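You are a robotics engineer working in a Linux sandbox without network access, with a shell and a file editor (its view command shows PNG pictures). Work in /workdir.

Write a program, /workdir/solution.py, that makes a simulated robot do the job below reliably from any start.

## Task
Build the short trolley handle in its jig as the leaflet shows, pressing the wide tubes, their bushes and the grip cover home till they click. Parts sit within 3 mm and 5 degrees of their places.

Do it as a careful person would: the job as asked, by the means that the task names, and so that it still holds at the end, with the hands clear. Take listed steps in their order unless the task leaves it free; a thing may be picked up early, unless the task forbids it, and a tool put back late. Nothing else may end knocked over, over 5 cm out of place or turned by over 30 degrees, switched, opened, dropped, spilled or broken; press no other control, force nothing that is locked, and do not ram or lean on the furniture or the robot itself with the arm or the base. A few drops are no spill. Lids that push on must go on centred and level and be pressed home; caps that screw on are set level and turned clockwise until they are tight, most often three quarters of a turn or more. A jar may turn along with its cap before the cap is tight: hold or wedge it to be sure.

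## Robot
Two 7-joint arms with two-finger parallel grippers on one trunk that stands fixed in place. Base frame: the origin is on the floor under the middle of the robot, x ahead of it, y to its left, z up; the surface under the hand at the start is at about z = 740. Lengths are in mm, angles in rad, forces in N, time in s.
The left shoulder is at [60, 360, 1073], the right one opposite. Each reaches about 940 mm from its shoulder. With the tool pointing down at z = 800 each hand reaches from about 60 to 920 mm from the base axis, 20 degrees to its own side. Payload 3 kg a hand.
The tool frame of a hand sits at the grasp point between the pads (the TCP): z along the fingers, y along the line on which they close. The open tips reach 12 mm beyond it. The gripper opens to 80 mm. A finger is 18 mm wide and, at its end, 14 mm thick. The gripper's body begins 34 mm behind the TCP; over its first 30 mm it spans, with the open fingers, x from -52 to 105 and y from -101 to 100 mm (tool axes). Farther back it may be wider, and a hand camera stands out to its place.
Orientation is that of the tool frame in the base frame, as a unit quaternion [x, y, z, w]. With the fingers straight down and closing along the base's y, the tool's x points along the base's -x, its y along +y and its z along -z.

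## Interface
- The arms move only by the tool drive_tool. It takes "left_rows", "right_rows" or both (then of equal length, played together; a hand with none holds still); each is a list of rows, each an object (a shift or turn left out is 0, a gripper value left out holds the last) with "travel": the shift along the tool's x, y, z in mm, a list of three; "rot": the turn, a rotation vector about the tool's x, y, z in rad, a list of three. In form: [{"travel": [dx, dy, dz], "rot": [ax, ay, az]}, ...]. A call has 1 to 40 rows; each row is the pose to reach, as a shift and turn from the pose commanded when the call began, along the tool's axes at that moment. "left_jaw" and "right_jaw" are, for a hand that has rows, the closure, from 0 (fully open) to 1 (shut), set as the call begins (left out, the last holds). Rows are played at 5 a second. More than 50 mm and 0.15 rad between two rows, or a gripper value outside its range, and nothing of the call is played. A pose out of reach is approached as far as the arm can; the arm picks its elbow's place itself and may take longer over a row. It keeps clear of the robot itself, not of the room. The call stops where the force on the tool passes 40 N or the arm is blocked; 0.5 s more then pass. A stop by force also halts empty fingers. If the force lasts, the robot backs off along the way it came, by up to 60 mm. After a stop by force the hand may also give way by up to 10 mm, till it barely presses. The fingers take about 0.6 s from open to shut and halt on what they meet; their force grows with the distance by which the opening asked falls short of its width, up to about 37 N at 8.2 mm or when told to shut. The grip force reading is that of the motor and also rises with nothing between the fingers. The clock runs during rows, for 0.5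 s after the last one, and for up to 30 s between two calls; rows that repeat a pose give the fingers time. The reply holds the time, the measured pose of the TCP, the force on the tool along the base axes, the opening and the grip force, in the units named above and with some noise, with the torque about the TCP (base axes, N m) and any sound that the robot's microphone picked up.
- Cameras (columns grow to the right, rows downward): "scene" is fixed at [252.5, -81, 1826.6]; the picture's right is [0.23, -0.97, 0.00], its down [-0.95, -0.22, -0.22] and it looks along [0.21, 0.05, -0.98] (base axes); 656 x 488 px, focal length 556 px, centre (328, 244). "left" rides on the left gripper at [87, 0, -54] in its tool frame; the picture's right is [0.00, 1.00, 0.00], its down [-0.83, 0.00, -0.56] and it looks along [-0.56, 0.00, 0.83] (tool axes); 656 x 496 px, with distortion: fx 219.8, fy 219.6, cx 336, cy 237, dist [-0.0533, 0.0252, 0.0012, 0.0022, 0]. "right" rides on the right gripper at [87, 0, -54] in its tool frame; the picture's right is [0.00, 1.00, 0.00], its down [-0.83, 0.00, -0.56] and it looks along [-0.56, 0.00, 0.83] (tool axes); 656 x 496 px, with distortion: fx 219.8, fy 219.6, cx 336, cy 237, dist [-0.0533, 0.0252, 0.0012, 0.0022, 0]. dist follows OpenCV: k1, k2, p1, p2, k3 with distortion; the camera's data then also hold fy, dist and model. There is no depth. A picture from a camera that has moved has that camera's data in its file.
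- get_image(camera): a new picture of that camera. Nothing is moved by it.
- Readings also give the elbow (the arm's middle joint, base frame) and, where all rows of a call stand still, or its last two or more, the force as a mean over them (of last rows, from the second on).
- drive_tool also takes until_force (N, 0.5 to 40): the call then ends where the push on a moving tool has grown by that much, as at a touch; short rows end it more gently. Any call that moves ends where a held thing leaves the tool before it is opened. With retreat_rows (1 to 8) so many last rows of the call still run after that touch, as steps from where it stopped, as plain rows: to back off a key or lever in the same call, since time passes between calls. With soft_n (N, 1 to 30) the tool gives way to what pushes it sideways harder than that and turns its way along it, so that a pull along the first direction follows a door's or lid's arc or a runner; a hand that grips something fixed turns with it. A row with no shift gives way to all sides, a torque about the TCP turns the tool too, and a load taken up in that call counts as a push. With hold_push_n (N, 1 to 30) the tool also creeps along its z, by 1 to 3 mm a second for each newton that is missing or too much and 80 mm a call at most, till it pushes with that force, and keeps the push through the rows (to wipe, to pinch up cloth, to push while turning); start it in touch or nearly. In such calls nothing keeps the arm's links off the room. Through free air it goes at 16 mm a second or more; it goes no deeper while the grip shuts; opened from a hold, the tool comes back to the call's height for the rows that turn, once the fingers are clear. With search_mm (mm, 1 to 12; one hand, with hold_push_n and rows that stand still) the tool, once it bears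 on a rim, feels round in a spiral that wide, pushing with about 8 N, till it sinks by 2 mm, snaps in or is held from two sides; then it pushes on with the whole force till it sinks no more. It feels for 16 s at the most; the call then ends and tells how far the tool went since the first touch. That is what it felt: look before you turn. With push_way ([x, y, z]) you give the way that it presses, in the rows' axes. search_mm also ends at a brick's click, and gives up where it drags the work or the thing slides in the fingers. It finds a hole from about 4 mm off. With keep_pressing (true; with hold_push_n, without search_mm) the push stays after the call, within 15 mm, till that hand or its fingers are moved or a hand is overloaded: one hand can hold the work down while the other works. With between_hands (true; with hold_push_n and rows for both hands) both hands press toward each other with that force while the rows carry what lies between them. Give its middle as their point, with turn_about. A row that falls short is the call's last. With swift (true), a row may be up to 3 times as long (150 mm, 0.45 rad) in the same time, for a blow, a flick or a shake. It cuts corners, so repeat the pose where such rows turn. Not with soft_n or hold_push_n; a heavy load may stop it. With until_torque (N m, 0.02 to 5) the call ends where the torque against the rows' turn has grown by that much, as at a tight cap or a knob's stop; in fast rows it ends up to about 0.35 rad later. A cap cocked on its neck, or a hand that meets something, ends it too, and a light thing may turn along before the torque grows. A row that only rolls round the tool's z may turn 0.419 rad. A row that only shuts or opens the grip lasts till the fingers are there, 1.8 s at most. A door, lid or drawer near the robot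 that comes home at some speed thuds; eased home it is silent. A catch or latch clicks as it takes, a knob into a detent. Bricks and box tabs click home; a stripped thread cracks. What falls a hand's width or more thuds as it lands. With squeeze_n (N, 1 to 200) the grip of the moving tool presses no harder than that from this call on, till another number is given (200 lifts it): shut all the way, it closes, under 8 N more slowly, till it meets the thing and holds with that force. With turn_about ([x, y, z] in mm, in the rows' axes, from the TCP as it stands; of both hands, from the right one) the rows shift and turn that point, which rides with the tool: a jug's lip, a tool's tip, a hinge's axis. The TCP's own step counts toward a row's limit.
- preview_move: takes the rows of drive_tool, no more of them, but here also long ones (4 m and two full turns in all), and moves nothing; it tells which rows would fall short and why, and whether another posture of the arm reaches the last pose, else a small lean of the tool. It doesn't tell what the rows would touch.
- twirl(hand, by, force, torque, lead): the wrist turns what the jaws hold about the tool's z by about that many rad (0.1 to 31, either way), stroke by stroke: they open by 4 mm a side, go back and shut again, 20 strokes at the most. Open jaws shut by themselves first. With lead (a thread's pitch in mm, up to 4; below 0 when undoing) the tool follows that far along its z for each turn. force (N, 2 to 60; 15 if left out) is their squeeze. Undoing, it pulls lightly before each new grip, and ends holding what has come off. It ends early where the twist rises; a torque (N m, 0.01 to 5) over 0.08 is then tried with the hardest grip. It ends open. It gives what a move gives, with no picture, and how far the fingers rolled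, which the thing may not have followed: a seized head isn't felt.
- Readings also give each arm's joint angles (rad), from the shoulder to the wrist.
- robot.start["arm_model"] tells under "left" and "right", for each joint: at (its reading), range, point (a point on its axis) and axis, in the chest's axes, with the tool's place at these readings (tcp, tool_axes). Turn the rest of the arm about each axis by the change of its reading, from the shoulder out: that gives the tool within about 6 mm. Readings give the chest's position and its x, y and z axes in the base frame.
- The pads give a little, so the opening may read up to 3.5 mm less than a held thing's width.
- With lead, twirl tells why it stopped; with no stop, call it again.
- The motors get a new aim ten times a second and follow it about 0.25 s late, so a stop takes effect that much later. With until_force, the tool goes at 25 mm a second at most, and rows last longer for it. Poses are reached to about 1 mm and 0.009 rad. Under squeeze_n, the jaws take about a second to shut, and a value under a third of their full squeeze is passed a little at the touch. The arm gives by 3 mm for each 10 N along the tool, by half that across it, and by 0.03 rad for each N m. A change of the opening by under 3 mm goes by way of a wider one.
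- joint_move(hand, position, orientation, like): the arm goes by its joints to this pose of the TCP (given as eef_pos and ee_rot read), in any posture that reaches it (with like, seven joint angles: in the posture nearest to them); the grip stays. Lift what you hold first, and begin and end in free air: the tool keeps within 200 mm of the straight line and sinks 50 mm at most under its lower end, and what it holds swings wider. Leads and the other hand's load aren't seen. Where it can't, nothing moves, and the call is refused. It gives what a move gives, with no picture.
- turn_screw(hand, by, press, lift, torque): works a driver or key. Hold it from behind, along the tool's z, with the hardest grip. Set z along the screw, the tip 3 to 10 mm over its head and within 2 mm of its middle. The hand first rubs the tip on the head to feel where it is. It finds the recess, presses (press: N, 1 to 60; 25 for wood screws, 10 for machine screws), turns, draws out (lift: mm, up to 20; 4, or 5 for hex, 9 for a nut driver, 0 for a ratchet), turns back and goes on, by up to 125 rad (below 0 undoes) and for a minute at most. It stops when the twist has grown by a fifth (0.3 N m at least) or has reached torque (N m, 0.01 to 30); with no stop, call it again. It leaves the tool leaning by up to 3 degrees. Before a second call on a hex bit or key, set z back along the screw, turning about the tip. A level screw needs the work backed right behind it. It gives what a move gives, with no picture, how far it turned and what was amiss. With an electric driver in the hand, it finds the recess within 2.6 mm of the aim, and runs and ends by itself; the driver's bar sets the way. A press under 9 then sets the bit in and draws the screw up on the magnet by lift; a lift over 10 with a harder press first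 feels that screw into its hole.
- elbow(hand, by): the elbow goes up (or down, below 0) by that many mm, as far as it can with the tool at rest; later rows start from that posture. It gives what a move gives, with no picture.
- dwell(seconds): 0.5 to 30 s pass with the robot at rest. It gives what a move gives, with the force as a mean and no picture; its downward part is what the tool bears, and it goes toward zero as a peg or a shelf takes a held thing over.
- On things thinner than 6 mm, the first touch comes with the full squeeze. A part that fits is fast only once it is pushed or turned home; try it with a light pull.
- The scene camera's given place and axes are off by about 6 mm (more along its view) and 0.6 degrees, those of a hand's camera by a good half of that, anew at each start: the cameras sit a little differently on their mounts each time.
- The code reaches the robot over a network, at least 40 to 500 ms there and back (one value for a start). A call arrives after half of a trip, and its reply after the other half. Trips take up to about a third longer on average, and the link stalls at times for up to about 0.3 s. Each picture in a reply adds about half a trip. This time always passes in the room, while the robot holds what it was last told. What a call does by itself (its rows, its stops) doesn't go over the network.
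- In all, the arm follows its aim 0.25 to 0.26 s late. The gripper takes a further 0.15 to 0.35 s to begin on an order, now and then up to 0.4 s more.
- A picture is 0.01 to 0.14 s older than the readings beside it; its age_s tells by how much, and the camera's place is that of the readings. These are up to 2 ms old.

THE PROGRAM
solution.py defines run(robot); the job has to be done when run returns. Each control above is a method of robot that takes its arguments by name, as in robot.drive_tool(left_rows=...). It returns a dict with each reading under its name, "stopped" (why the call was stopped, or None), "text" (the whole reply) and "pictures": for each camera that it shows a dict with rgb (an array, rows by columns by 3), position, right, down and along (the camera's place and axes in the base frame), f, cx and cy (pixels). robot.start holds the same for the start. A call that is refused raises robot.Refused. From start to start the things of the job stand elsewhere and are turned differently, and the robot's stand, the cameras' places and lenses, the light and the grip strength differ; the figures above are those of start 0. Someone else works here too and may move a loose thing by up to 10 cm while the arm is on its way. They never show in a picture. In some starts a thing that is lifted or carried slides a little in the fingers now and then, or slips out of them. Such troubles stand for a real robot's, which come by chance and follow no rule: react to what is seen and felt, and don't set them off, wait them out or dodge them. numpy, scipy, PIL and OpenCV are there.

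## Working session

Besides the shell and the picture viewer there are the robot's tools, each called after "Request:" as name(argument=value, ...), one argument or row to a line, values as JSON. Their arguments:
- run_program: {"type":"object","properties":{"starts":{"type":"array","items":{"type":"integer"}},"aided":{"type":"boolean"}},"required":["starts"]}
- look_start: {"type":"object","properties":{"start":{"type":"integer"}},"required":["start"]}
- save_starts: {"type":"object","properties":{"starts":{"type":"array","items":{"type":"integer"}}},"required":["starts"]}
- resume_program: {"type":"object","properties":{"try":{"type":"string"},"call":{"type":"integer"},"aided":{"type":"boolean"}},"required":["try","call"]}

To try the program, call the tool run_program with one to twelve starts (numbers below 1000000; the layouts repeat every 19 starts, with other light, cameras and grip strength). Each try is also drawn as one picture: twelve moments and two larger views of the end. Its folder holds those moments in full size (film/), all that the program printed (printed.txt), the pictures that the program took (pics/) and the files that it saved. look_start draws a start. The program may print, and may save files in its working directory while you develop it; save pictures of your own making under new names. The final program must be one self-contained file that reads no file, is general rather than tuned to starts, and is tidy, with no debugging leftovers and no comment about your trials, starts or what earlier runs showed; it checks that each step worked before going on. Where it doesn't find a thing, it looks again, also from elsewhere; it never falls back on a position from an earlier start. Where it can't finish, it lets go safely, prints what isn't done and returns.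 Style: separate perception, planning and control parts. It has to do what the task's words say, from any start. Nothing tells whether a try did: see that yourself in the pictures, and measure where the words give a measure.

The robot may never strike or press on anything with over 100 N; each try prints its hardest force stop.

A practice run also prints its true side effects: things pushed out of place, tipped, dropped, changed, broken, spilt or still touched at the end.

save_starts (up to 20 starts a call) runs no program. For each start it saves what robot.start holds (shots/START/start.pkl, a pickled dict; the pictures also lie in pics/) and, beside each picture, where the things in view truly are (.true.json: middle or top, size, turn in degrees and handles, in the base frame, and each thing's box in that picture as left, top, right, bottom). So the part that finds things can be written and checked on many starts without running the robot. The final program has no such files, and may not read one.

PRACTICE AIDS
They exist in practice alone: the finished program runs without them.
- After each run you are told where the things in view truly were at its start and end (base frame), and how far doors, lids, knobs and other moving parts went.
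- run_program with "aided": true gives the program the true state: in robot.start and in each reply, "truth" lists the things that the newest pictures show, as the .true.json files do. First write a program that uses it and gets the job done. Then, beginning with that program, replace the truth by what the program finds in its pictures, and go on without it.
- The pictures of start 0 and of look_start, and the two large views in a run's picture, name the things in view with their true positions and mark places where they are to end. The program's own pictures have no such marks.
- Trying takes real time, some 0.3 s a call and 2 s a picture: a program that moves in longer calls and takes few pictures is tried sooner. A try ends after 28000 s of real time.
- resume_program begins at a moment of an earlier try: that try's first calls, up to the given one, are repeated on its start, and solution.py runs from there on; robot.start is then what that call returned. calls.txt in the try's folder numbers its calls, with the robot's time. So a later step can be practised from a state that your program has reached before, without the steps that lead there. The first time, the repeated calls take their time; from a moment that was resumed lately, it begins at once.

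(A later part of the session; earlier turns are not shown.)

```bash
cd /workdir; ls runs/028_start113 | head -30; head -5 runs/028_start113/calls.txt; grep -n -i -E "stop|force" runs/028_start113/log.txt | head -60
```

```text
calls.txt
film
film.png
log.txt
pics
printed.txt
rec.pkl
snap.pkl
solution.py
v_0000_left.png
v_0000_right.png
v_0000_scene.png
v_0003_left.png
v_0005_left.png
v_0007_left.png
v_0009_left.png
v_0011_left.png
v_0013_left.png
v_0015_left.png
v_0017_left.png
v_0019_left.png
v_0021_left.png
v_0025_right.png
v_0027_right.png
v_0029_right.png
v_0031_right.png
v_0033_right.png
v_0035_right.png
v_0037_right.png
v_0039_right.png
1 3.2 s drive_tool
2 6.0 s drive_tool
3 6.1 s get_image
4 9.6 s drive_tool
5 9.7 s get_image
110:  63    . 152s l 2 T([452.9 313.7 797.6] yaw -93.4 pitch 0.2 roll 0.2) e [1.3 0.1 0. ] F [-0.7  0.   0.1] w 55.80 {'until_force': 6}  
114:  66    . 156s l 10 T([451.9 313.2 758.4] yaw -93.4 pitch -0.2 roll -0.2) e [ 0.4 -0.4  0. ] F [0.  0.8 0.5] w 55.80 {'until_force': 5}  
118:  69    . 159s l 6 T([451.7 312.6 782.2] yaw -93.4 pitch -0.2 roll -0.2) e [-0.  -0.7 -0.2] F [-0.5 -0.2 -0.2] w 39.40 {'until_force': 15}  
122:  72    . 168s l 22 T([584.8  99.9 781.5] yaw -90.2 pitch -0.3 roll 0.2) e [-0.2  0.3  1.1] F [-0.7  0.5 -0.9] w 39.40 {'until_force': 4}  
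123:  73    . 169s l 3 T([585.7  99.  777.5] yaw -90.2 pitch -0.3 roll 0.2) e [ 0.7 -0.6  0.1] F [ 0.9  0.1 -1.5] w 39.40 {'until_force': 4}  
124:  74    . 171s l 9 T([585.4  99.3 771.5] yaw -90.2 pitch -0.3 roll 0.2) e [ 0.2 -0.1  6.1] F [-0.8 -0.6 -0.5] w 39.40 {'until_force': 3, 'soft_n': 2} stopped in row 7 (left hand): TOUCHch 
125:  75    . 172s l 5 T([585.2  99.8 768.4] yaw -90.2 pitch -0.2 roll 0.1) e [-0.2  0.5  2.9] F [ 0.7 -0.5  0.6] w 39.40 {'until_force': 6, 'soft_n': 2} stopped in row 5 (left hand): the force on the tool passed its limit a 
127:  76    . 174s l 6 T([585.1  99.9 768.4] yaw -90.2 pitch -0.2 roll 0.1) e [-0.1  0.1  5.6] F [-0.3  0.   1.4] w 39.40 {'until_force': 8.0} stopped in row 5 (left hand): TOUCHch 
145:  87    . 196s r 2 T([ 659.3 -368.3  844.3] yaw 44.0 pitch 0.2 roll 0.2) e [-0.4  0.5  0.3] F [-0.3  0.5  0.5] w 36.20 {'until_force': 6}  
149:  90    . 200s r 13 T([ 660.4 -367.5  791.3] yaw 44.0 pitch 0.2 roll -0.2) e [0.6 1.4 0. ] F [ 0.4 -0.5  0.2] w 36.20 {'until_force': 5}  
154:  94    . 204s r 6 T([ 660.7 -368.1  814.5] yaw 44.1 pitch 0.3 roll -0.2) e [ 0.7  0.3 -0.8] F [-0.6 -0.5 -0.1] w 19.70 {'until_force': 15}  
158:  97    . 214s r 16 T([583.7  29.1 843.5] yaw 89.8 pitch 0.2 roll -0.1) e [-0.8 -1.7  0.2] F [ 0.6  0.6 -0.2] w 19.70 {'until_force': 4}  
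159:  98    . 215s r 3 T([584.6  30.4 840.8] yaw 89.8 pitch 0.2 roll -0.1) e [ 0.1 -0.4  0.5] F [ 1.   0.7 -0.3] w 19.70 {'until_force': 4}  
160:  99    . 217s r 14 T([584.5  30.8 833.9] yaw 89.8 pitch 0.2 roll -0.1) e [-0.   0.1 18. ] F [ 0.9 -0.9 -1.6] w 19.70 {'until_force': 3, 'soft_n': 2} stopped in row 8 (right hand): TOUCHc 
161: 100    . 220s r 10 T([585.1  31.5 818.6] yaw 89.8 pitch 0.2 roll -0.1) e [0.6 0.7 3.2] F [0.1 0.  0.8] w 19.70 {'until_force': 6, 'soft_n': 2} stopped in row 10 (right hand): TOUCH 
163: 101    . 222s r 8 T([585.6  31.3 817.4] yaw 89.8 pitch 0.2 roll 0.0) e [ 0.5 -0.2  7.2] F [ 1.3 -0.6  0.5] w 19.70 {'until_force': 12} stopped in row 7 (right hand): TOUCHc {'heard': 'snap'}
180: 112    . 243s r 2 T([ 786.8 -147.3  845.2] yaw -152.7 pitch -6.1 roll -0.0) e [0.3 0.3 1.2] F [ 0.  -0.9  0.5] w 35.50 {'until_force': 6}  
184: 115    . 248s r 12 T([ 786.3 -147.8  794.7] yaw -153.2 pitch -6.1 roll -0.1) e [-0.2  0.  -0.5] F [ 1.  -0.1  0. ] w 35.50 {'until_force': 5}  
188: 118    . 251s r 6 T([ 786.2 -147.2  819.2] yaw -153.7 pitch -6.1 roll -0.1) e [-0.2  0.6  0.3] F [ 0.4  0.  -2.3] w 19.50 {'until_force': 15}  
192: 121    . 260s r 17 T([587.7 170.2 845.9] yaw 89.8 pitch -6.3 roll 0.2) e [ 2.  -0.8  0.1] F [-0.7 -0.3 -0.6] w 19.50 {'until_force': 4}  
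193: 122    . 262s r 3 T([585.9 171.5 842.8] yaw 89.8 pitch -6.3 roll 0.2) e [0.2 0.5 0. ] F [ 0.3 -0.1 -0.5] w 19.50 {'until_force': 4}  
194: 123    . 263s r 14 T([585.9 171.4 836.9] yaw 89.8 pitch -6.3 roll 0.2) e [ 0.1  0.2 18.6] F [ 0.2 -0.5 -1. ] w 19.50 {'until_force': 3, 'soft_n': 2} stopped in row 7 (right hand): TOUCHc 
195: 124    . 266s r 10 T([586.  171.2 820.8] yaw 89.9 pitch -6.2 roll 0.2) e [ 0.1 -0.2  2.4] F [-0.4 -1.2 -1.6] w 19.50 {'until_force': 6, 'soft_n': 2} stopped in row 10 (right hand): TOUCH {'heard': 'snap'}
197: 125    . 268s r 8 T([585.8 171.2 820.7] yaw 89.8 pitch -6.2 roll 0.1) e [-0.2  0.   8.3] F [-0.4 -1.7 -0.1] w 19.50 {'until_force': 12} stopped in row 7 (right hand): TOUCHc 
215: 136    . 295s l 5 T([671.2 155.5 785.3] yaw -168.9 pitch -0.4 roll -0.1) e [ 0.5  0.2 -0.5] F [0.  1.3 0.5] w 38.40 {'until_force': 6}  
219: 139    . 298s l 6 T([670.7 155.8 762.3] yaw -168.7 pitch 0.0 roll 0.2) e [ 0.3  0.4 -0.9] F [0.  0.  0.3] w 38.40 {'until_force': 5}  
223: 142    . 301s l 6 T([670.3 155.7 786.7] yaw -168.7 pitch 0.0 roll 0.2) e [-0.2  0.1  0. ] F [ 0.6  0.1 -0.3] w 20.80 {'until_force': 15}  
227: 145    . 310s l 12 T([585.3  30.7 876. ] yaw -89.7 pitch -0.0 roll 0.0) e [-0.5 -0.   0.7] F [-0.1  0.  -0.2] w 20.80 {'until_force': 4}  
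228: 146    . 311s l 3 T([585.4  30.9 872.4] yaw -89.7 pitch -0.1 roll -0.1) e [-0.4  0.2  0.1] F [ 0.  0. -1.] w 20.80 {'until_force': 4}  
229: 147    . 313s l 11 T([585.2  30.3 867.1] yaw -89.7 pitch -0.1 roll -0.1) e [-0.5 -0.5  9.8] F [ 0.2 -0.3  0.5] w 20.80 {'until_force': 3, 'soft_n': 2} stopped in row 7 (left hand): TOUCHch 
230: 148    . 314s l 7 T([585.4  30.2 867.1] yaw -89.7 pitch -0.1 roll -0.1) e [ 0.2 -0.1  9. ] F [ 0.1 -0.4  1.3] w 20.80 {'until_force': 6, 'soft_n': 2} stopped in row 5 (left hand): TOUCHch 
231: 149    . 316s l 7 T([585.7  30.4 860.7] yaw -89.8 pitch -0.0 roll 0.0) e [0.3 0.2 2.6] F [-1.9  1.7  5.8] w 20.80 {'until_force': 10, 'soft_n': 2}  {'heard': 'snap'}
233: 150    . 318s l 8 T([585.8  30.2 860.7] yaw -89.8 pitch -0.0 roll 0.0) e [ 0.1 -0.2  8.4] F [ 0.  -0.7  1.5] w 20.80 {'until_force': 12} stopped in row 7 (left hand): TOUCHch 
249: 160    . 335s l 2 T([ 442.5 -190.9  785.6] yaw -99.1 pitch -0.2 roll 0.1) e [ 0.5 -0.1 -0.2] F [ 0.5  0.1 -0.8] w 46.10 {'until_force': 6}  
285: 185    . 392s l 2 T([ 480.1 -262.4  786.7] yaw -98.0 pitch -0.0 roll 0.0) e [-0.1  1.4  0.9] F [-0.8  0.6 -0.5] w 46.10 {'until_force': 6}  
289: 188    . 395s l 6 T([ 480.  -264.6  763.1] yaw -98.5 pitch 0.2 roll 0.0) e [-0.1 -0.7 -0. ] F [ 1.4  0.1 -0.2] w 46.10 {'until_force': 5}  
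293: 191    . 398s l 6 T([ 480.9 -263.9  787.3] yaw -98.5 pitch 0.2 roll 0.0) e [0.9 0.4 0.2] F [-0.3 -0.5 -0.7] w 29.00 {'until_force': 15}  
297: 194    . 407s l 12 T([586.8 169.5 875.6] yaw -0.3 pitch 0.2 roll 0.2) e [-0.2 -0.3 -0.5] F [ 0.  -0.5 -0.5] w 29.00 {'until_force': 4}  
298: 195    . 408s l 2 T([586.8 170.  873.4] yaw -0.3 pitch 0.2 roll 0.2) e [-0.2  0.2  0.3] F [-0.8  0.  -0.2] w 29.00 {'until_force': 4}  
299: 196    . 410s l 11 T([586.9 169.9 868.2] yaw -0.3 pitch 0.1 roll 0.2) e [-0.  0. 10.] F [-0.4  0.1 -0.6] w 29.00 {'until_force': 3, 'soft_n': 2} stopped in row 7 (left hand): TOUCHch 
302: 198    . 412s l 2 T([586.9 169.9 872.8] yaw -0.3 pitch 0.2 roll 0.2) e [ 0.3 -0.3 -0.3] F [ 0.4 -0.1  0.1] w 29.00 {'until_force': 4}  
303: 199    . 414s l 10 T([586.8 170.2 868. ] yaw -0.3 pitch 0.2 roll 0.2) e [0.1 0.1 8.5] F [0.1 0.2 0.8] w 29.00 {'until_force': 3, 'soft_n': 2} stopped in row 7 (left hand): TOUCHch 
304: 200    . 415s l 7 T([586.9 170.2 868. ] yaw -0.3 pitch 0.1 roll 0.2) e [0.1 0.  9. ] F [-0.7  0.2  0.9] w 29.00 {'until_force': 6, 'soft_n': 2} stopped in row 5 (left hand): TOUCHch 
305: 201    . 417s l 7 T([587.2 170.1 868.2] yaw -0.3 pitch 0.1 roll 0.2) e [ 0.3 -0.1  9.2] F [-0.9 -0.5  2.2] w 29.00 {'until_force': 10, 'soft_n': 2} stopped in row 5 (left hand): TOUCHch 
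308: 203    . 419s l 2 T([587.3 168.7 872.2] yaw -0.3 pitch 0.2 roll 0.2) e [ 0.2 -0.3 -0.9] F [ 0.   0.8 -0.2] w 29.00 {'until_force': 4}  
310: 205    . 421s l 11 T([587.4 168.8 868.4] yaw -0.3 pitch 0.1 roll 0.2) e [ 0.3 -0.1 10.1] F [0.  0.1 0.6] w 29.00 {'until_force': 3, 'soft_n': 2} stopped in row 6 (left hand): TOUCHch 
313: 207    . 423s l 2 T([587.4 170.4 873.2] yaw -0.3 pitch 0.2 roll 0.2) e [-0.2 -0.2  0.1] F [-0.2 -0.5 -0.7] w 29.00 {'until_force': 4}  
314: 208    . 425s l 11 T([587.4 170.5 868. ] yaw -0.3 pitch 0.1 roll 0.2) e [-0.2 -0.1  9.9] F [-0.4 -0.6 -0.4] w 29.00 {'until_force': 3, 'soft_n': 2} stopped in row 7 (left hand): TOUCHch 
315: 209    . 427s l 7 T([587.6 170.5 868. ] yaw -0.3 pitch 0.1 roll 0.2) e [0.2 0.  9. ] F [0.2 0.1 0.8] w 29.00 {'until_force': 6, 'soft_n': 2} stopped in row 5 (left hand): TOUCHch 
316: 210    . 428s l 7 T([587.8 170.4 868.3] yaw -0.3 pitch 0.1 roll 0.2) e [ 0.2 -0.1  9.3] F [-0.6  0.   2.7] w 29.00 {'until_force': 10, 'soft_n': 2} stopped in row 6 (left hand): TOUCHch 
319: 212    . 430s l 2 T([585.9 169.7 872.2] yaw -0.3 pitch 0.2 roll 0.2) e [ 0.1  0.1 -0.9] F [-0.2  0.  -0.1] w 29.00 {'until_force': 4}  
322: 215    . 435s l 11 T([586.3 169.9 861.6] yaw -0.3 pitch 0.1 roll 0.2) e [0.5 0.3 3.4] F [ 0.1  0.3 -1.1] w 29.00 {'until_force': 3, 'soft_n': 2} stopped in row 11 (left hand): TOUCHc {'heard': 'snap'}
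324: 216    . 437s l 8 T([586.3 169.9 861.3] yaw -0.2 pitch 0.1 roll 0.1) e [0.  0.  8.1] F [0.  0.6 0.5] w 29.00 {'until_force': 12} stopped in row 6 (left hand): TOUCHch 
344: 229    . 461s r 2 T([ 629.  -185.3  892.4] yaw 85.5 pitch 0.5 roll -1.5) e [ 0.  -0.3  0.5] F [0.2 0.1 0.4] w 29.30 {'until_force': 6}  
348: 232    . 465s r 8 T([ 629.2 -184.1  859.2] yaw 84.7 pitch 0.6 roll 0.0) e [0.6 0.8 0.2] F [ 0.1 -0.8 -0.3] w 29.30 {'until_force': 5}  
353: 236    . 469s r 6 T([ 628.9 -184.8  882.6] yaw 84.7 pitch 0.7 roll -0.1) e [ 0.4 -0.  -0.1] F [-0.3 -0.5  0.2] w 13.50 {'until_force': 15}  
357: 239    . 476s r 12 T([586.1  31.8 976.8] yaw 89.8 pitch 0.6 roll -0.1) e [ 0.7  1.7 -0.5] F [ 0.4  0.1 -0.4] w 13.50 {'until_force': 4}  
358: 240    . 477s r 2 T([586.1  30.4 974.8] yaw 89.8 pitch 0.6 roll -0.1) e [0.7 0.3 0.5] F [ 0.   0.1 -0.5] w 13.50 {'until_force': 4}  
359: 241    . 479s r 33 T([586.1  30.5 967.7] yaw 89.8 pitch 0.6 roll 0.0) e [ 0.5  0.3 93.7] F [-0.8  0.1  0.9] w 13.50 {'until_force': 3, 'soft_n': 2} stopped in row 8 (right hand): TOUCHc 
360: 242    . 480s r 28 T([586.1  30.5 967.6] yaw 89.8 pitch 0.5 roll -0.2) e [ 0.   0.  92.9] F [0.3 0.6 0.7] w 13.50 {'until_force': 6, 'soft_n': 2} stopped in row 4 (right hand): TOUCHc 
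```

```bash
cd /workdir; grep -n -E "passed its limit|blocked|FORCE" runs/028_start113/log.txt | cut -c1-260; echo; grep -c "passed its limit" runs/02[78]_start*/log.txt; cat dev/rec.py
```

```text
125:  75    . 172s l 5 T([585.2  99.8 768.4] yaw -90.2 pitch -0.2 roll 0.1) e [-0.2  0.5  2.9] F [ 0.7 -0.5  0.6] w 39.40 {'until_force': 6, 'soft_n': 2} stopped in row 5 (left hand): the force on the tool passed its limit a 

runs/027_start100/log.txt:0
runs/027_start102/log.txt:0
runs/027_start105/log.txt:0
runs/027_start106/log.txt:0
runs/027_start109/log.txt:0
runs/028_start110/log.txt:0
runs/028_start111/log.txt:0
runs/028_start112/log.txt:0
runs/028_start113/log.txt:1
runs/028_start114/log.txt:0


# ---- development recorder ----
import pickle as _pickle, time as _time, traceback as _tb, builtins as _bi
_LOG = []; REC = None
def log(*a):
    _LOG.append(f"{len(REC.log) - 1 if REC else 0:4d} " + ' '.join(map(fmt, a))); open('log.txt', 'a').write(_LOG[-1] + '\n')
def print(*a):
    log('PRINT', *a)
    if sum('PRINT' in l for l in _LOG) < 0 or str(a[0]).startswith(('Giving', 'The handle')): _bi.print(len(REC.log) - 1, str(a[0])[:70])
def trace(hand, poses, options, reply):
    o = {k: (round(v, 2) if isinstance(v, float) else v) for k, v in options.items() if 'rows' not in k}
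    ex = {k[:24]: v for k, v in reply.items() if 'reach' in k or k == 'heard'}
    log('   .', f"{reply['clock']:.0f}s", hand.side[0], len(poses), hand.tool, 'e', (hand.tool - poses[-1])[:3, 3].round(1), 'F', hand.force.round(1), 'w', hand.opening, o or '', (reply['stopped'] or '')[:70].replace('the force on the tool changed by as mu', 'TOUCH'), ex or '')
_SNAP = {}
def snapshot(b):
    w = b.world; f = lambda ts: [(t.shape.name, t.pose, t.level, t.merit) for t in ts]
    _SNAP[len(REC.log) - 1] = dict(fixtures=f(w.fixtures), built=f(w.built), loose=f(w.loose), hints=f(w.hints), frame=w.frame, clutter=w.clutter, sides=w.sides,
        hands=[dict(tool=h.tool, aim=h.aim, mount=h.mount, load=h.load and h.load.name, grasp=h.grasp, width=h.width, opening=h.opening, failures=list(h.failures), joints=h.joints, rough=h.rough, overhang=h.overhang) for h in b.hands])
class _Rec:
    def __init__(s, robot):
        s.r = robot; s.start = robot.start; s.Refused = robot.Refused; s.log = []; s.t = 0
        s.log.append(('start', {}, s.strip(robot.start)))
    def strip(s, r):
        r = dict(r)
        for c, p in (r.get('pictures') or {}).items(): cv2.imwrite(f'v_{len(s.log):04d}_{c}.png', np.asarray(p['rgb'], np.uint8)[..., ::-1])
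        if r.get('pictures'): r['pictures'] = {c: {k: v for k, v in p.items() if k != 'rgb'} for c, p in r['pictures'].items()}
        return r
    def __getattr__(s, name):
        def call(**kw):
            t = _time.time()
            if len(s.log) > CALL_LIMIT: raise RuntimeError('too many calls')
            try: r = getattr(s.r, name)(**kw)
            except s.Refused as e:
                s.log.append((name, kw, str(e))); raise
            s.t += _time.time() - t; s.log.append((name, kw, s.strip(r)))
            if name == 'get_image': log('   . look', kw['camera'])
            return r
        return call
CALL_LIMIT = 900
_run = run
def run(robot):
    global REC
    REC = r = _Rec(robot); t = _time.time()
    try: _run(r)
    except Exception: log(_tb.format_exc()); _bi.print(_tb.format_exc()[-200:])
    finally:
        open('log.txt', 'w').write('\n'.join(_LOG) + '\n')
        _pickle.dump(_SNAP, open('snap.pkl', 'wb'))
        _pickle.dump(r.log, open('rec.pkl', 'wb')); _bi.print(f'{len(r.log)} calls, real {_time.time()-t:.0f} s, robot {r.t:.0f} s, cpu {_time.process_time():.0f} s, {__import__("resource").getrusage(0).ru_maxrss // 1024} MB')
```

```bash
cd /workdir; cat src/00_head.py src/20_parts.py src/40_arm.py src/60_control.py
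```

```text
import copy
import itertools
from contextlib import suppress
from dataclasses import dataclass, replace
from functools import cached_property, lru_cache

import cv2
import numpy as np
from scipy import ndimage
from scipy.spatial import ConvexHull, cKDTree
from scipy.spatial.transform import Rotation

PIXEL_ORIGIN = -0.5
LAST_FREE_ROW = 400
FINE_REACH = 3
LEAST_TIPPING_ANGLE = 0.14
FULL_OPENING = 80.0
AIM_FILTER = 0.3
ROW_TURN = 0.12
JOINT_MARGIN = 0.08
WRIST_RADIUS = 58.0
WORK_AREA = (750.0, 100.0), (420.0, 720.0)
SHOULDER = (60.0, 360.0)
HEADROOM = 18.0
TIP_GAP = 1.0
MEETING_HEIGHT = 1170.0
STAND_OFF = 110.0
SLACKS = 16.0, 9.0
MOST_LEAN = np.radians(52)
AWKWARD = 4.0
ATTEMPTS = 16
LONGEST_SLIDE = 24
DOUBTFUL, LIKELY, SURE = 0.3, 0.52, 0.7
DEBUG = {}  # DEV
def log(*a): pass  # DEV
def trace(*a): pass  # DEV
def snapshot(*a): pass  # DEV


# ======================================================================
# The kit: its parts, and the leaflet's steps
# ======================================================================

TABLE = 740.0
LEGS = (70, -70)


def funnel(mouth, bore, span, at=(0, 0)):
    """A bore whose upper end is chamfered."""
    low, high = span
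    return [Block(mouth, (high - 1.6, high), 1, at, rims=(1,)), Block(bore, (low, high - 1.6), 0, at)]


def cylinder(diameter, span, at=(0, 0), **options):
    return Block((diameter, diameter), span, diameter / 2, at, **options)


JIG = Shape("jig", "green", [
    Block((249.6, 83.7), (0, 9.4), 3),
    Block((198, 49.3), (9.4, 14.3), 3, holes=[Block((191.3, 41), (9.4, 14.3))], colour="metal"),
    *(cylinder(10.5, (9.4, 10.4), (116 * i, 33 * j), colour="metal", rims=(0,)) for i in BOTH for j in BOTH),
    *(cylinder(9, (9.4, 14.4), (116 * i, 33 * j), colour="metal", rims=()) for i in BOTH for j in BOTH)])
FOOT = Shape("foot bracket", "black", [
    Block((189.6, 39.7), (0, 15.4), 3),
    *(Block((36.2, 28.1), (15.4, 33.6), 3, (x, 0), funnel((31.7, 23.8), (28.6, 20.6), (15.8, 33.6), (x, 0)))
      for x in LEGS)])
WIDE_TUBE = Shape("wide tube", "gloss", [
    Block((27.7, 19.8), (0, 80), 2.5, holes=[Block((24.2, 16.2), (0, 80), 1)])], reversible=True)
BUSH = Shape("guide bush", "white", [
    Block((36, 27.9), (0, 9.7), 3, holes=[Block((30, 22), (0, 8), 1), Block((22.7, 14.5), (8, 9.7), rims=())]),
    Block((29.8, 21.9), (9.7, 21.8), 3, holes=funnel((26.1, 17.7), (22.7, 14.5), (8, 21.8)))])
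NARROW_TUBE = Shape("narrow tube", "steel", [
    Block((22, 13.9), (0, 13.6), 2.5, colour="black"),
    Block((22, 13.9), (13.6, 119.8), 2.5, holes=[Block((18.5, 10.3), (40, 119.8), 1, rims=(1,))], rims=(1,))])
BEZEL = Shape("top bezel", "grey", [
    Block((191.7, 39.5), (0, 11.9), 6,
          holes=[hole for x in LEGS for hole in funnel((34.2, 26), (31, 23.1), (0, 11.9), (x, 0))])])
SHELL = Shape("grip shell", "black", [
    Block((175.9, 33.8), (12.2, 29.7), 6, holes=[
        Block((170.2, 28), (15.9, 29.7)),
        *(hole for x in LEGS for hole in funnel((10.1, 10.1), (7, 7), (12.2, 15.9), (x, 0)))]),
    *(Block((30.5, 22.7), (0, 12.2), 3, (x, 0), [Block((25.5, 17.5), (0, 12.2), 1, (x, 0), rims=(0,))])
      for x in LEGS),
    *(cylinder(7, (15.9, 27), (30 * i, 0)) for i in BOTH),
    *(Block((3.8, 6.3), (15.9, 43.8), 0, (52.1 * i, 10.6 * j)) for i in BOTH for j in BOTH),
    *(Block((6, 11.6), (15.9, 43.8), 0, (81.9 * i, 0)) for i in BOTH)])
SPRING = Shape("return spring", "coil", [cylinder(12, (0, 22))], reversible=True)
ROD = Shape("push rod", "brass", [cylinder(5.9, (0, 104.6))], reversible=True)
BAR = Shape("button bar", "white", [
    Block((155.6, 13.9), (0, 5.7), 1), Block((35.6, 13.6), (5.7, 19), 3, colour="red")])
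COVER = Shape("grip cover", "grey", [
    Block((175.7, 34.1), (0, 18.4), 6, holes=[Block((37.8, 15.4), (15.7, 18.4)), Block((170.6, 28.6), (0, 15.7))])])
TUBE_STAND = Shape("tube stand", "beige", [
    Block((183.5, 115.6), (0, 7.2), 3),
    *(block for y in (30, -30) for block in (
        Block((36, 28.1), (7.2, 21.6), 3, (-62, y), [Block((30, 22), (7.2, 21.6), 0, (-62, y))]),
        Block((30, 22.3), (7.2, 25.6), 3, (4, y), [Block((24, 16), (7.2, 25.6), 0, (4, y))]),
        cylinder(15.7, (7.2, 29.5), (64, y), holes=[cylinder(8, (7.2, 29.5), (64, y))])))])
SPRING_STAND = Shape("spring stand", "beige", [
    Block((79.9, 35.7), (0, 5.3), 3), *(cylinder(6, (5.3, 16), (22 * i, 0)) for i in BOTH)])
LEAFLET = Shape("leaflet", "white", [Block((420, 320), (0, 2))])
LEAFLET_ROOM = Shape("room for the leaflet", "white", [Block((430, 340), (0, 7))])
JIG.rests = TUBE_STAND.rests = SPRING_STAND.rests = [np.eye(4)]
LEAFLET.rests = [turn(X * 55 * DEG) @ shift(y=160)]
LEAFLET.matter = {"white": lattice(np.linspace(-206, 206, 16), (-157, -152, -145, -130, -100), [1])}
LEAFLET.halo = carry(inverse(LEAFLET.rests[0]), np.vstack([
    lattice(np.linspace(-200, 200, 16), (-4, -10, -25), [2]), lattice((-235, -215, 215, 235), (10, 30, 50), [2])]))

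PARTS = BAR, FOOT, SHELL, BEZEL, COVER, WIDE_TUBE, NARROW_TUBE, ROD, BUSH, SPRING   # the plainest to see first
STAND_SLOTS = [(shape, shift(x, y, 8)) for shape, x in ((NARROW_TUBE, 4), (ROD, 64)) for y in (30, -30)]


@dataclass(frozen=True)
class Step:
    """One part going to its seat, `x` along the jig and `z` over the table."""

    shape: Shape
    x: float
    z: float
    entry: float            # how far over its seat it first meets the others
    press: float = 8.0      # the force that seats it
    drop: float = 0.0       # from how far over its seat it slides home by itself
    clicks: bool = False

    @property
    def seat(self):
        return shift(self.x, 0, self.z)


STEPS = [
    Step(FOOT, 0, 10, entry=5),
    *(Step(WIDE_TUBE, x, 26, entry=18, press=12, clicks=True) for x in LEGS),
    *(Step(BUSH, x, 98, entry=8, press=12, clicks=True) for x in LEGS),
    *(Step(NARROW_TUBE, x, 26, entry=94) for x in LEGS),
    Step(BEZEL, 0, 108, entry=12),
    Step(SHELL, 0, 134, entry=12),
    *(Step(SPRING, 30 * side, 150, entry=12, press=0, drop=4) for side in BOTH),
    *(Step(ROD, x, 66, entry=84, press=0, drop=36) for x in LEGS),
    Step(BAR, 0, 172, entry=6, press=0),
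    Step(COVER, 0, 164, entry=14, press=12, clicks=True)]


@lru_cache
def fingers(opening):
    """The fingers as they stand before the hand's camera, in the tool frame."""
    return Shape("fingers", "metal", [block for side in BOTH for block in (
        Block((20, 15), (-7, 13), at=(0, side * (opening / 2 + 7))),
        Block((23, 22), (-22, -5), at=(0, side * (opening / 2 + 14))),
        Block((26, 24), (-40, -22), at=(0, side * (opening / 2 + 20))))])


# ======================================================================
# Planning: the arms
# ======================================================================

DOWN = pose(np.diag([-1.0, 1, -1]))
USUAL_RANGE = [-9, -9, -9, 0.48, -2.2, 0.05, -9], [9, 9, 9, 9, 2.2, 9, 9]      # elbow and wrist never straight


def aimed(position, yaw, pitch=0.0):
    """A tool pose with the fingers down, or swung by `pitch` toward the heading `yaw`."""
    return shift(*position) @ turn(Z * yaw) @ turn(-Y * pitch) @ DOWN


def lean_of(tool):
    """The rotation vector that swings the fingers from straight down to where they point."""
    axis = np.cross(-Z, tool[..., :3, 2])
    return axis * (np.arctan2(length(axis), -tool[..., 2, 2]) / (length(axis) + 1e-12))[..., None]


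class Arm:
    """The joints of one arm."""

    def __init__(self, start, side):
        model = start["arm_model"][side]
        chest = pose(np.transpose(start["chest axes"]), start["chest position"])
        axes = np.array(model["axis"]) @ chest[:3, :3].T
        self.axes, self.pivots = axes / length(axes)[:, None], carry(chest, model["point"])
        self.rest, self.limits = np.array(model["at"]), np.clip(np.transpose(model["range"]), *USUAL_RANGE)
        self.rest_tool = chest @ pose(np.transpose(model["tool_axes"]), model["tcp"])
        self.shoulder = self.pivots[0]
        self.outward = np.sign(self.shoulder[1])
        rest_yaw = np.arctan2(-self.rest_tool[1, 0], -self.rest_tool[0, 0])
        self.easy_yaw = wrap(rest_yaw - self.bearing(self.rest_tool)
                             + self.axes[6, 2] * (self.limits[:, 6].mean() - self.rest[6]))

    def bearing(self, tool):
        return np.arctan2(tool[..., 1, 3] - self.shoulder[1], tool[..., 0, 3] - self.shoulder[0])

    def wrist_turn(self, tool):
        """About how far the last joint is from the middle of its range."""
        heading = Rotation.from_rotvec(-lean_of(tool)).apply(-tool[..., :3, 0])
        return wrap(np.arctan2(heading[..., 1], heading[..., 0]) - self.bearing(tool) - self.easy_yaw)

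    def within_reach(self, tools):
        """A quick test that lets through all poses that can be reached, and a few more."""
        return length(tools[:, :3, 3] - 207 * tools[:, :3, 2] - self.shoulder) < 815

    def links(self, postures):
        """How each link is displaced from the posture of the arm's model, for many postures."""
        moves = np.tile(np.eye(4), (len(postures), 7, 1, 1))
        turns = Rotation.from_rotvec(((postures - self.rest)[..., None] * self.axes).reshape(-1, 3))
        moves[..., :3, :3] = turns.as_matrix().reshape(-1, 7, 3, 3)
        moves[..., :3, 3] = self.pivots - np.einsum("njab,jb->nja", moves[..., :3, :3], self.pivots)
        for k in range(1, 7):
            moves[:, k] = moves[:, k - 1] @ moves[:, k]
        return moves

    def postures(self, tools):
        """Joint angles, with the elbow up, for many tool poses, and which of these are in reach."""
        tools = np.asarray(tools)
        q = np.tile(self.rest, (len(tools), 1))
        q[:, 0] += self.axes[0, 2] * (self.bearing(tools) - self.bearing(self.rest_tool))
        q[:, 6] = self.limits[:, 6].mean() + self.axes[6, 2] * self.wrist_turn(tools)
        low, high = self.limits[0] + JOINT_MARGIN, self.limits[1] - JOINT_MARGIN
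        for _ in range(24):
            q = np.clip(q, low, high)
            links = self.links(q)
            reached = links[:, 6] @ self.rest_tool
            axes = np.einsum("njab,jb->nja", links[..., :3, :3], self.axes)
            pivots = np.einsum("njab,jb->nja", links[..., :3, :3], self.pivots) + links[..., :3, 3]
            miss = np.c_[(tools - reached)[:, :3, 3] / 300,
                         Rotation.from_matrix(tools[:, :3, :3] @ reached[:, :3, :3].swapaxes(1, 2)).as_rotvec()]
            slopes = np.concatenate([np.cross(axes, reached[:, None, :3, 3] - pivots) / 300, axes], 2)
            for _ in range(2):
                normal = slopes.swapaxes(1, 2) @ slopes + 2e-4 * np.eye(6)
                step = (slopes @ np.linalg.solve(normal, miss[..., None]))[..., 0]
                slopes = slopes * ~((q <= low) & (step < 0) | (q >= high) & (step > 0))[..., None]
            if np.abs(step).max() < 1e-3:
                break
            q = q + step * np.minimum(1, 0.35 / (np.abs(step).max(1, keepdims=True) + 1e-9))
        return q, length(miss) < 0.004

    def underside(self, postures):
        """Points on the lower side of the wrist and the forearm, for many postures."""
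        links = self.links(postures)
        elbow, wrist, flange = (carry(links[:, k], self.pivots[k:k + 1]) for k in (3, 5, 6))
        across = 60 * (links[:, None, 5, :3, :3] @ self.axes[5])
        balls = [flange, wrist, wrist + across, wrist - across, *(wrist + (elbow - wrist) * s for s in (0.2, 0.4, 0.6))]
        ways = np.array([-Z, X - Z, -X - Z, Y - Z, -Y - Z])
        return np.hstack([ball + WRIST_RADIUS * ways / length(ways)[:, None] for ball in balls])

    def between(self, start, goal, shares):
        """Tool poses from start to goal: turning the way that the wrist allows, and upright between unlike leans."""
        ends = [np.r_[T[:3, 3], lean_of(T), self.wrist_turn(T) + self.bearing(T) + self.easy_yaw]
                for T in (start, goal)]
        if angle_between(start, goal) < 0.3:
            ends[1][6] = ends[0][6] + wrap(ends[1][6] - ends[0][6])
        stages = ends[0] + np.outer(shares, ends[1] - ends[0])
        stages[:, 3:6] *= 1 - min(length((ends[1] - ends[0])[3:6]), 1) ** 2 * np.sin(np.pi * shares)[:, None]
        return np.array([twist(s) @ turn(Z * s[6]) @ DOWN for s in stages])

    def line(self, start, goal, stride):
        """Rows for a straight move, `stride` mm apart at the most."""
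        coarse = self.between(start, goal, np.linspace(0, 1, 9))
        swing = 8 * max(angle_between(a, b) for a, b in zip(coarse, coarse[1:]))
        count = int(max(length(goal[:3, 3] - start[:3, 3]) / stride, swing / ROW_TURN)) + 1
        return self.between(start, goal, np.arange(1, count + 1) / count)


# ======================================================================
# Control: one hand
# ======================================================================

class Trouble(Exception):
    """A step did not go as planned."""


class OutOfReach(Trouble):
    """The arm could not get to a pose."""


class Hand:
    """Drives one arm in the base frame and keeps its readings."""

    def __init__(self, robot, side):
        self.robot, self.side, self.arm = robot, side, Arm(robot.start, side)
        self.other = None
        self.load, self.grasp, self.width = None, None, 0.0     # the held shape, the tool's pose in its frame
        self.rough = False                                      # whether the grasp is known only roughly
        self.overhang = 0                                       # the way in which its weight turns it about y
        self.drops = []                                         # places at which a load has left the fingers
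        self.failures = []                                      # tool poses that led to trouble
        self.balks = 0                                          # how often the load has failed to go into its seat
        self.clicks = 0
        self.read(robot.start)
        self.aim = self.tool                                    # the pose last commanded, as far as known
        self.mount = inverse(self.tool) @ camera_pose(robot.start["pictures"][side])
        self.given_mount = self.mount  # DEV
        self.home = aimed((680, 600 * self.arm.outward, 1130), 0)

    def read(self, reply):
        own = {key[len(self.side) + 1:]: value for key, value in reply.items() if key.startswith(self.side)}
        self.tool = pose(Rotation.from_quat(own["ee_rot"]).as_matrix(), own["eef_pos"])
        self.force = np.array(own.get("mean force", own["ft_force"]))
        self.opening, self.joints = own["grip_width"], np.array(own["joint angles"])
        if self.load and self.opening < 0.4 * self.width:
            self.drops.append(self.held()[0].centre)
            self.load = None

    def held(self):
        """The part in the fingers, if any, as a list."""
        return [Thing(self.load, self.tool @ inverse(self.grasp), False)] if self.load else []

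    def drive(self, poses, opening=None, **guards):
        """Plays the poses as one call. True if a touch ended it."""
        steps = [untwist(inverse(self.aim) @ T) for T in poses]
        options = {f"{self.side}_rows": [{"travel": s[:3].tolist(), "rot": s[3:].tolist()} for s in steps], **guards}
        if opening is not None:
            options[f"{self.side}_jaw"] = float(np.clip(1 - opening / FULL_OPENING, 0, 1))
        reply = self.robot.drive_tool(**options)
        stop, lost = self.take_reply(reply)
        short = any("out of reach" in key for key in reply) and length(self.tool[:3, 3] - poses[-1][:3, 3]) > 4
        self.aim = poses[-1]
        if stop or short or "soft_n" in options:
            same = angle_between(self.aim, self.tool) < 0.7 * DEG
            self.aim = pose((self.aim if same else self.tool)[:3, :3], self.tool[:3, 3])
        elif length(self.force) < 3.5:
            self.trust_reading(min(AIM_FILTER + length(steps[-1][:3]) / 300, 0.85))
        trace(self, poses, options, reply)  # DEV
        if lost:
            raise Trouble("the part slipped out of the fingers")
        if "left the tool" in stop:
            nearest = np.argmin([length(untwist(inverse(self.aim) @ T) * np.repeat([1, 100], 3)) for T in poses])
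            return self.follow([*self.arm.line(self.aim, poses[nearest], 20), *poses[nearest:]], **guards)
        if stop and not ("until_force" in guards and "force" in stop):
            raise Trouble(stop)
        if short and not stop:
            raise OutOfReach("a pose was out of reach")
        return bool(stop)

    def take_reply(self, reply):
        """Takes both hands' readings. Gives why the call was stopped, and whether a part was lost in it."""
        loads = self.load, self.other.load
        self.read(reply)
        self.other.read(reply)
        self.clicks += any(sound in str(reply.get("heard")) for sound in ("snap", "click"))
        return reply["stopped"] or "", loads != (self.load, self.other.load)

    def swing(self, goal):
        """Goes by the joints, through free air, to the goal in the arm's usual posture."""
        try:
            reply = self.robot.joint_move(hand=self.side, position=goal[:3, 3].tolist(),
                                          orientation=Rotation.from_matrix(goal[:3, :3]).as_quat().tolist(),
                                          like=self.arm.postures([goal])[0][0].tolist())
        except self.robot.Refused as refusal:
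            raise OutOfReach(str(refusal)) from None
        stop, lost = self.take_reply(reply)
        self.aim = self.tool if stop else goal
        trace(self, [goal], {'swing': 1}, reply)  # DEV
        if stop or lost:
            raise Trouble(stop or "the part slipped out of the fingers")

    @property
    def twisted(self):
        """Whether the arm has strayed far from its usual posture."""
        return np.abs(self.joints - self.arm.postures([self.tool])[0][0]).max() > 0.9

    def trust_reading(self, share):
        self.aim = self.aim @ twist(np.repeat([share, AIM_FILTER / 2], 3) * untwist(inverse(self.aim) @ self.tool))

    def follow(self, poses, **options):
        """Plays any number of poses. True if a touch ended the move."""
        poses = list(poses)
        while poses:
            count = next((k for k, T in enumerate(poses[:40]) if angle_between(self.aim, T) > 2.2), 40)
            if self.drive(poses[:count], **options):
                return True
            poses = poses[count:]
        return False

    def move(self, goal, stride=40.0, **options):
        return self.follow([*self.arm.line(self.aim, goal, stride), goal], **options)

    def travel(self, corners, **options):
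        """Goes along straight lines through the corners, and comes to rest at each."""
        stride = 30 if self.load else 42
        self.follow([row for start, corner in zip([self.aim, *corners], corners)
                     for row in (*self.arm.line(start, corner, stride), corner)], **options)

    def settle(self, goal, tolerance):
        """Corrects the pose till it is so near the goal, along each of the tool's axes."""
        for _ in range(4):
            if np.all(np.abs((inverse(goal) @ self.tool)[:3, 3]) < tolerance):
                break
            self.drive([goal, goal])

    def grip(self, part, plan):
        """Shuts the fingers, which stand at about the plan's grasp. True if they hold something of its width."""
        miss = untwist(inverse(part.pose @ plan.grasp) @ self.tool) * [1, 0, 1, 0, 1, 0]
        self.drive([self.aim], opening=0)
        if self.opening > 3 if plan.rough else abs(self.opening - plan.width + 0.8) < 2.2:
            self.load, self.grasp, self.width = part.shape, plan.grasp @ twist(miss), self.opening + 0.5
            self.rough, self.balks = plan.rough, 0
            lever = np.cross(carry(part.pose, part.shape.balance) - self.tool[:3, 3], -Z) @ self.tool[:3, 1]
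            self.overhang = np.sign(lever) * (abs(lever) > 15)
        return self.load is not None

    def release(self, opening):
        self.load = None
        self.drive([self.aim], opening=opening)

    def look(self):
        return View(self.robot.get_image(camera=self.side)["pictures"][self.side], self)
```

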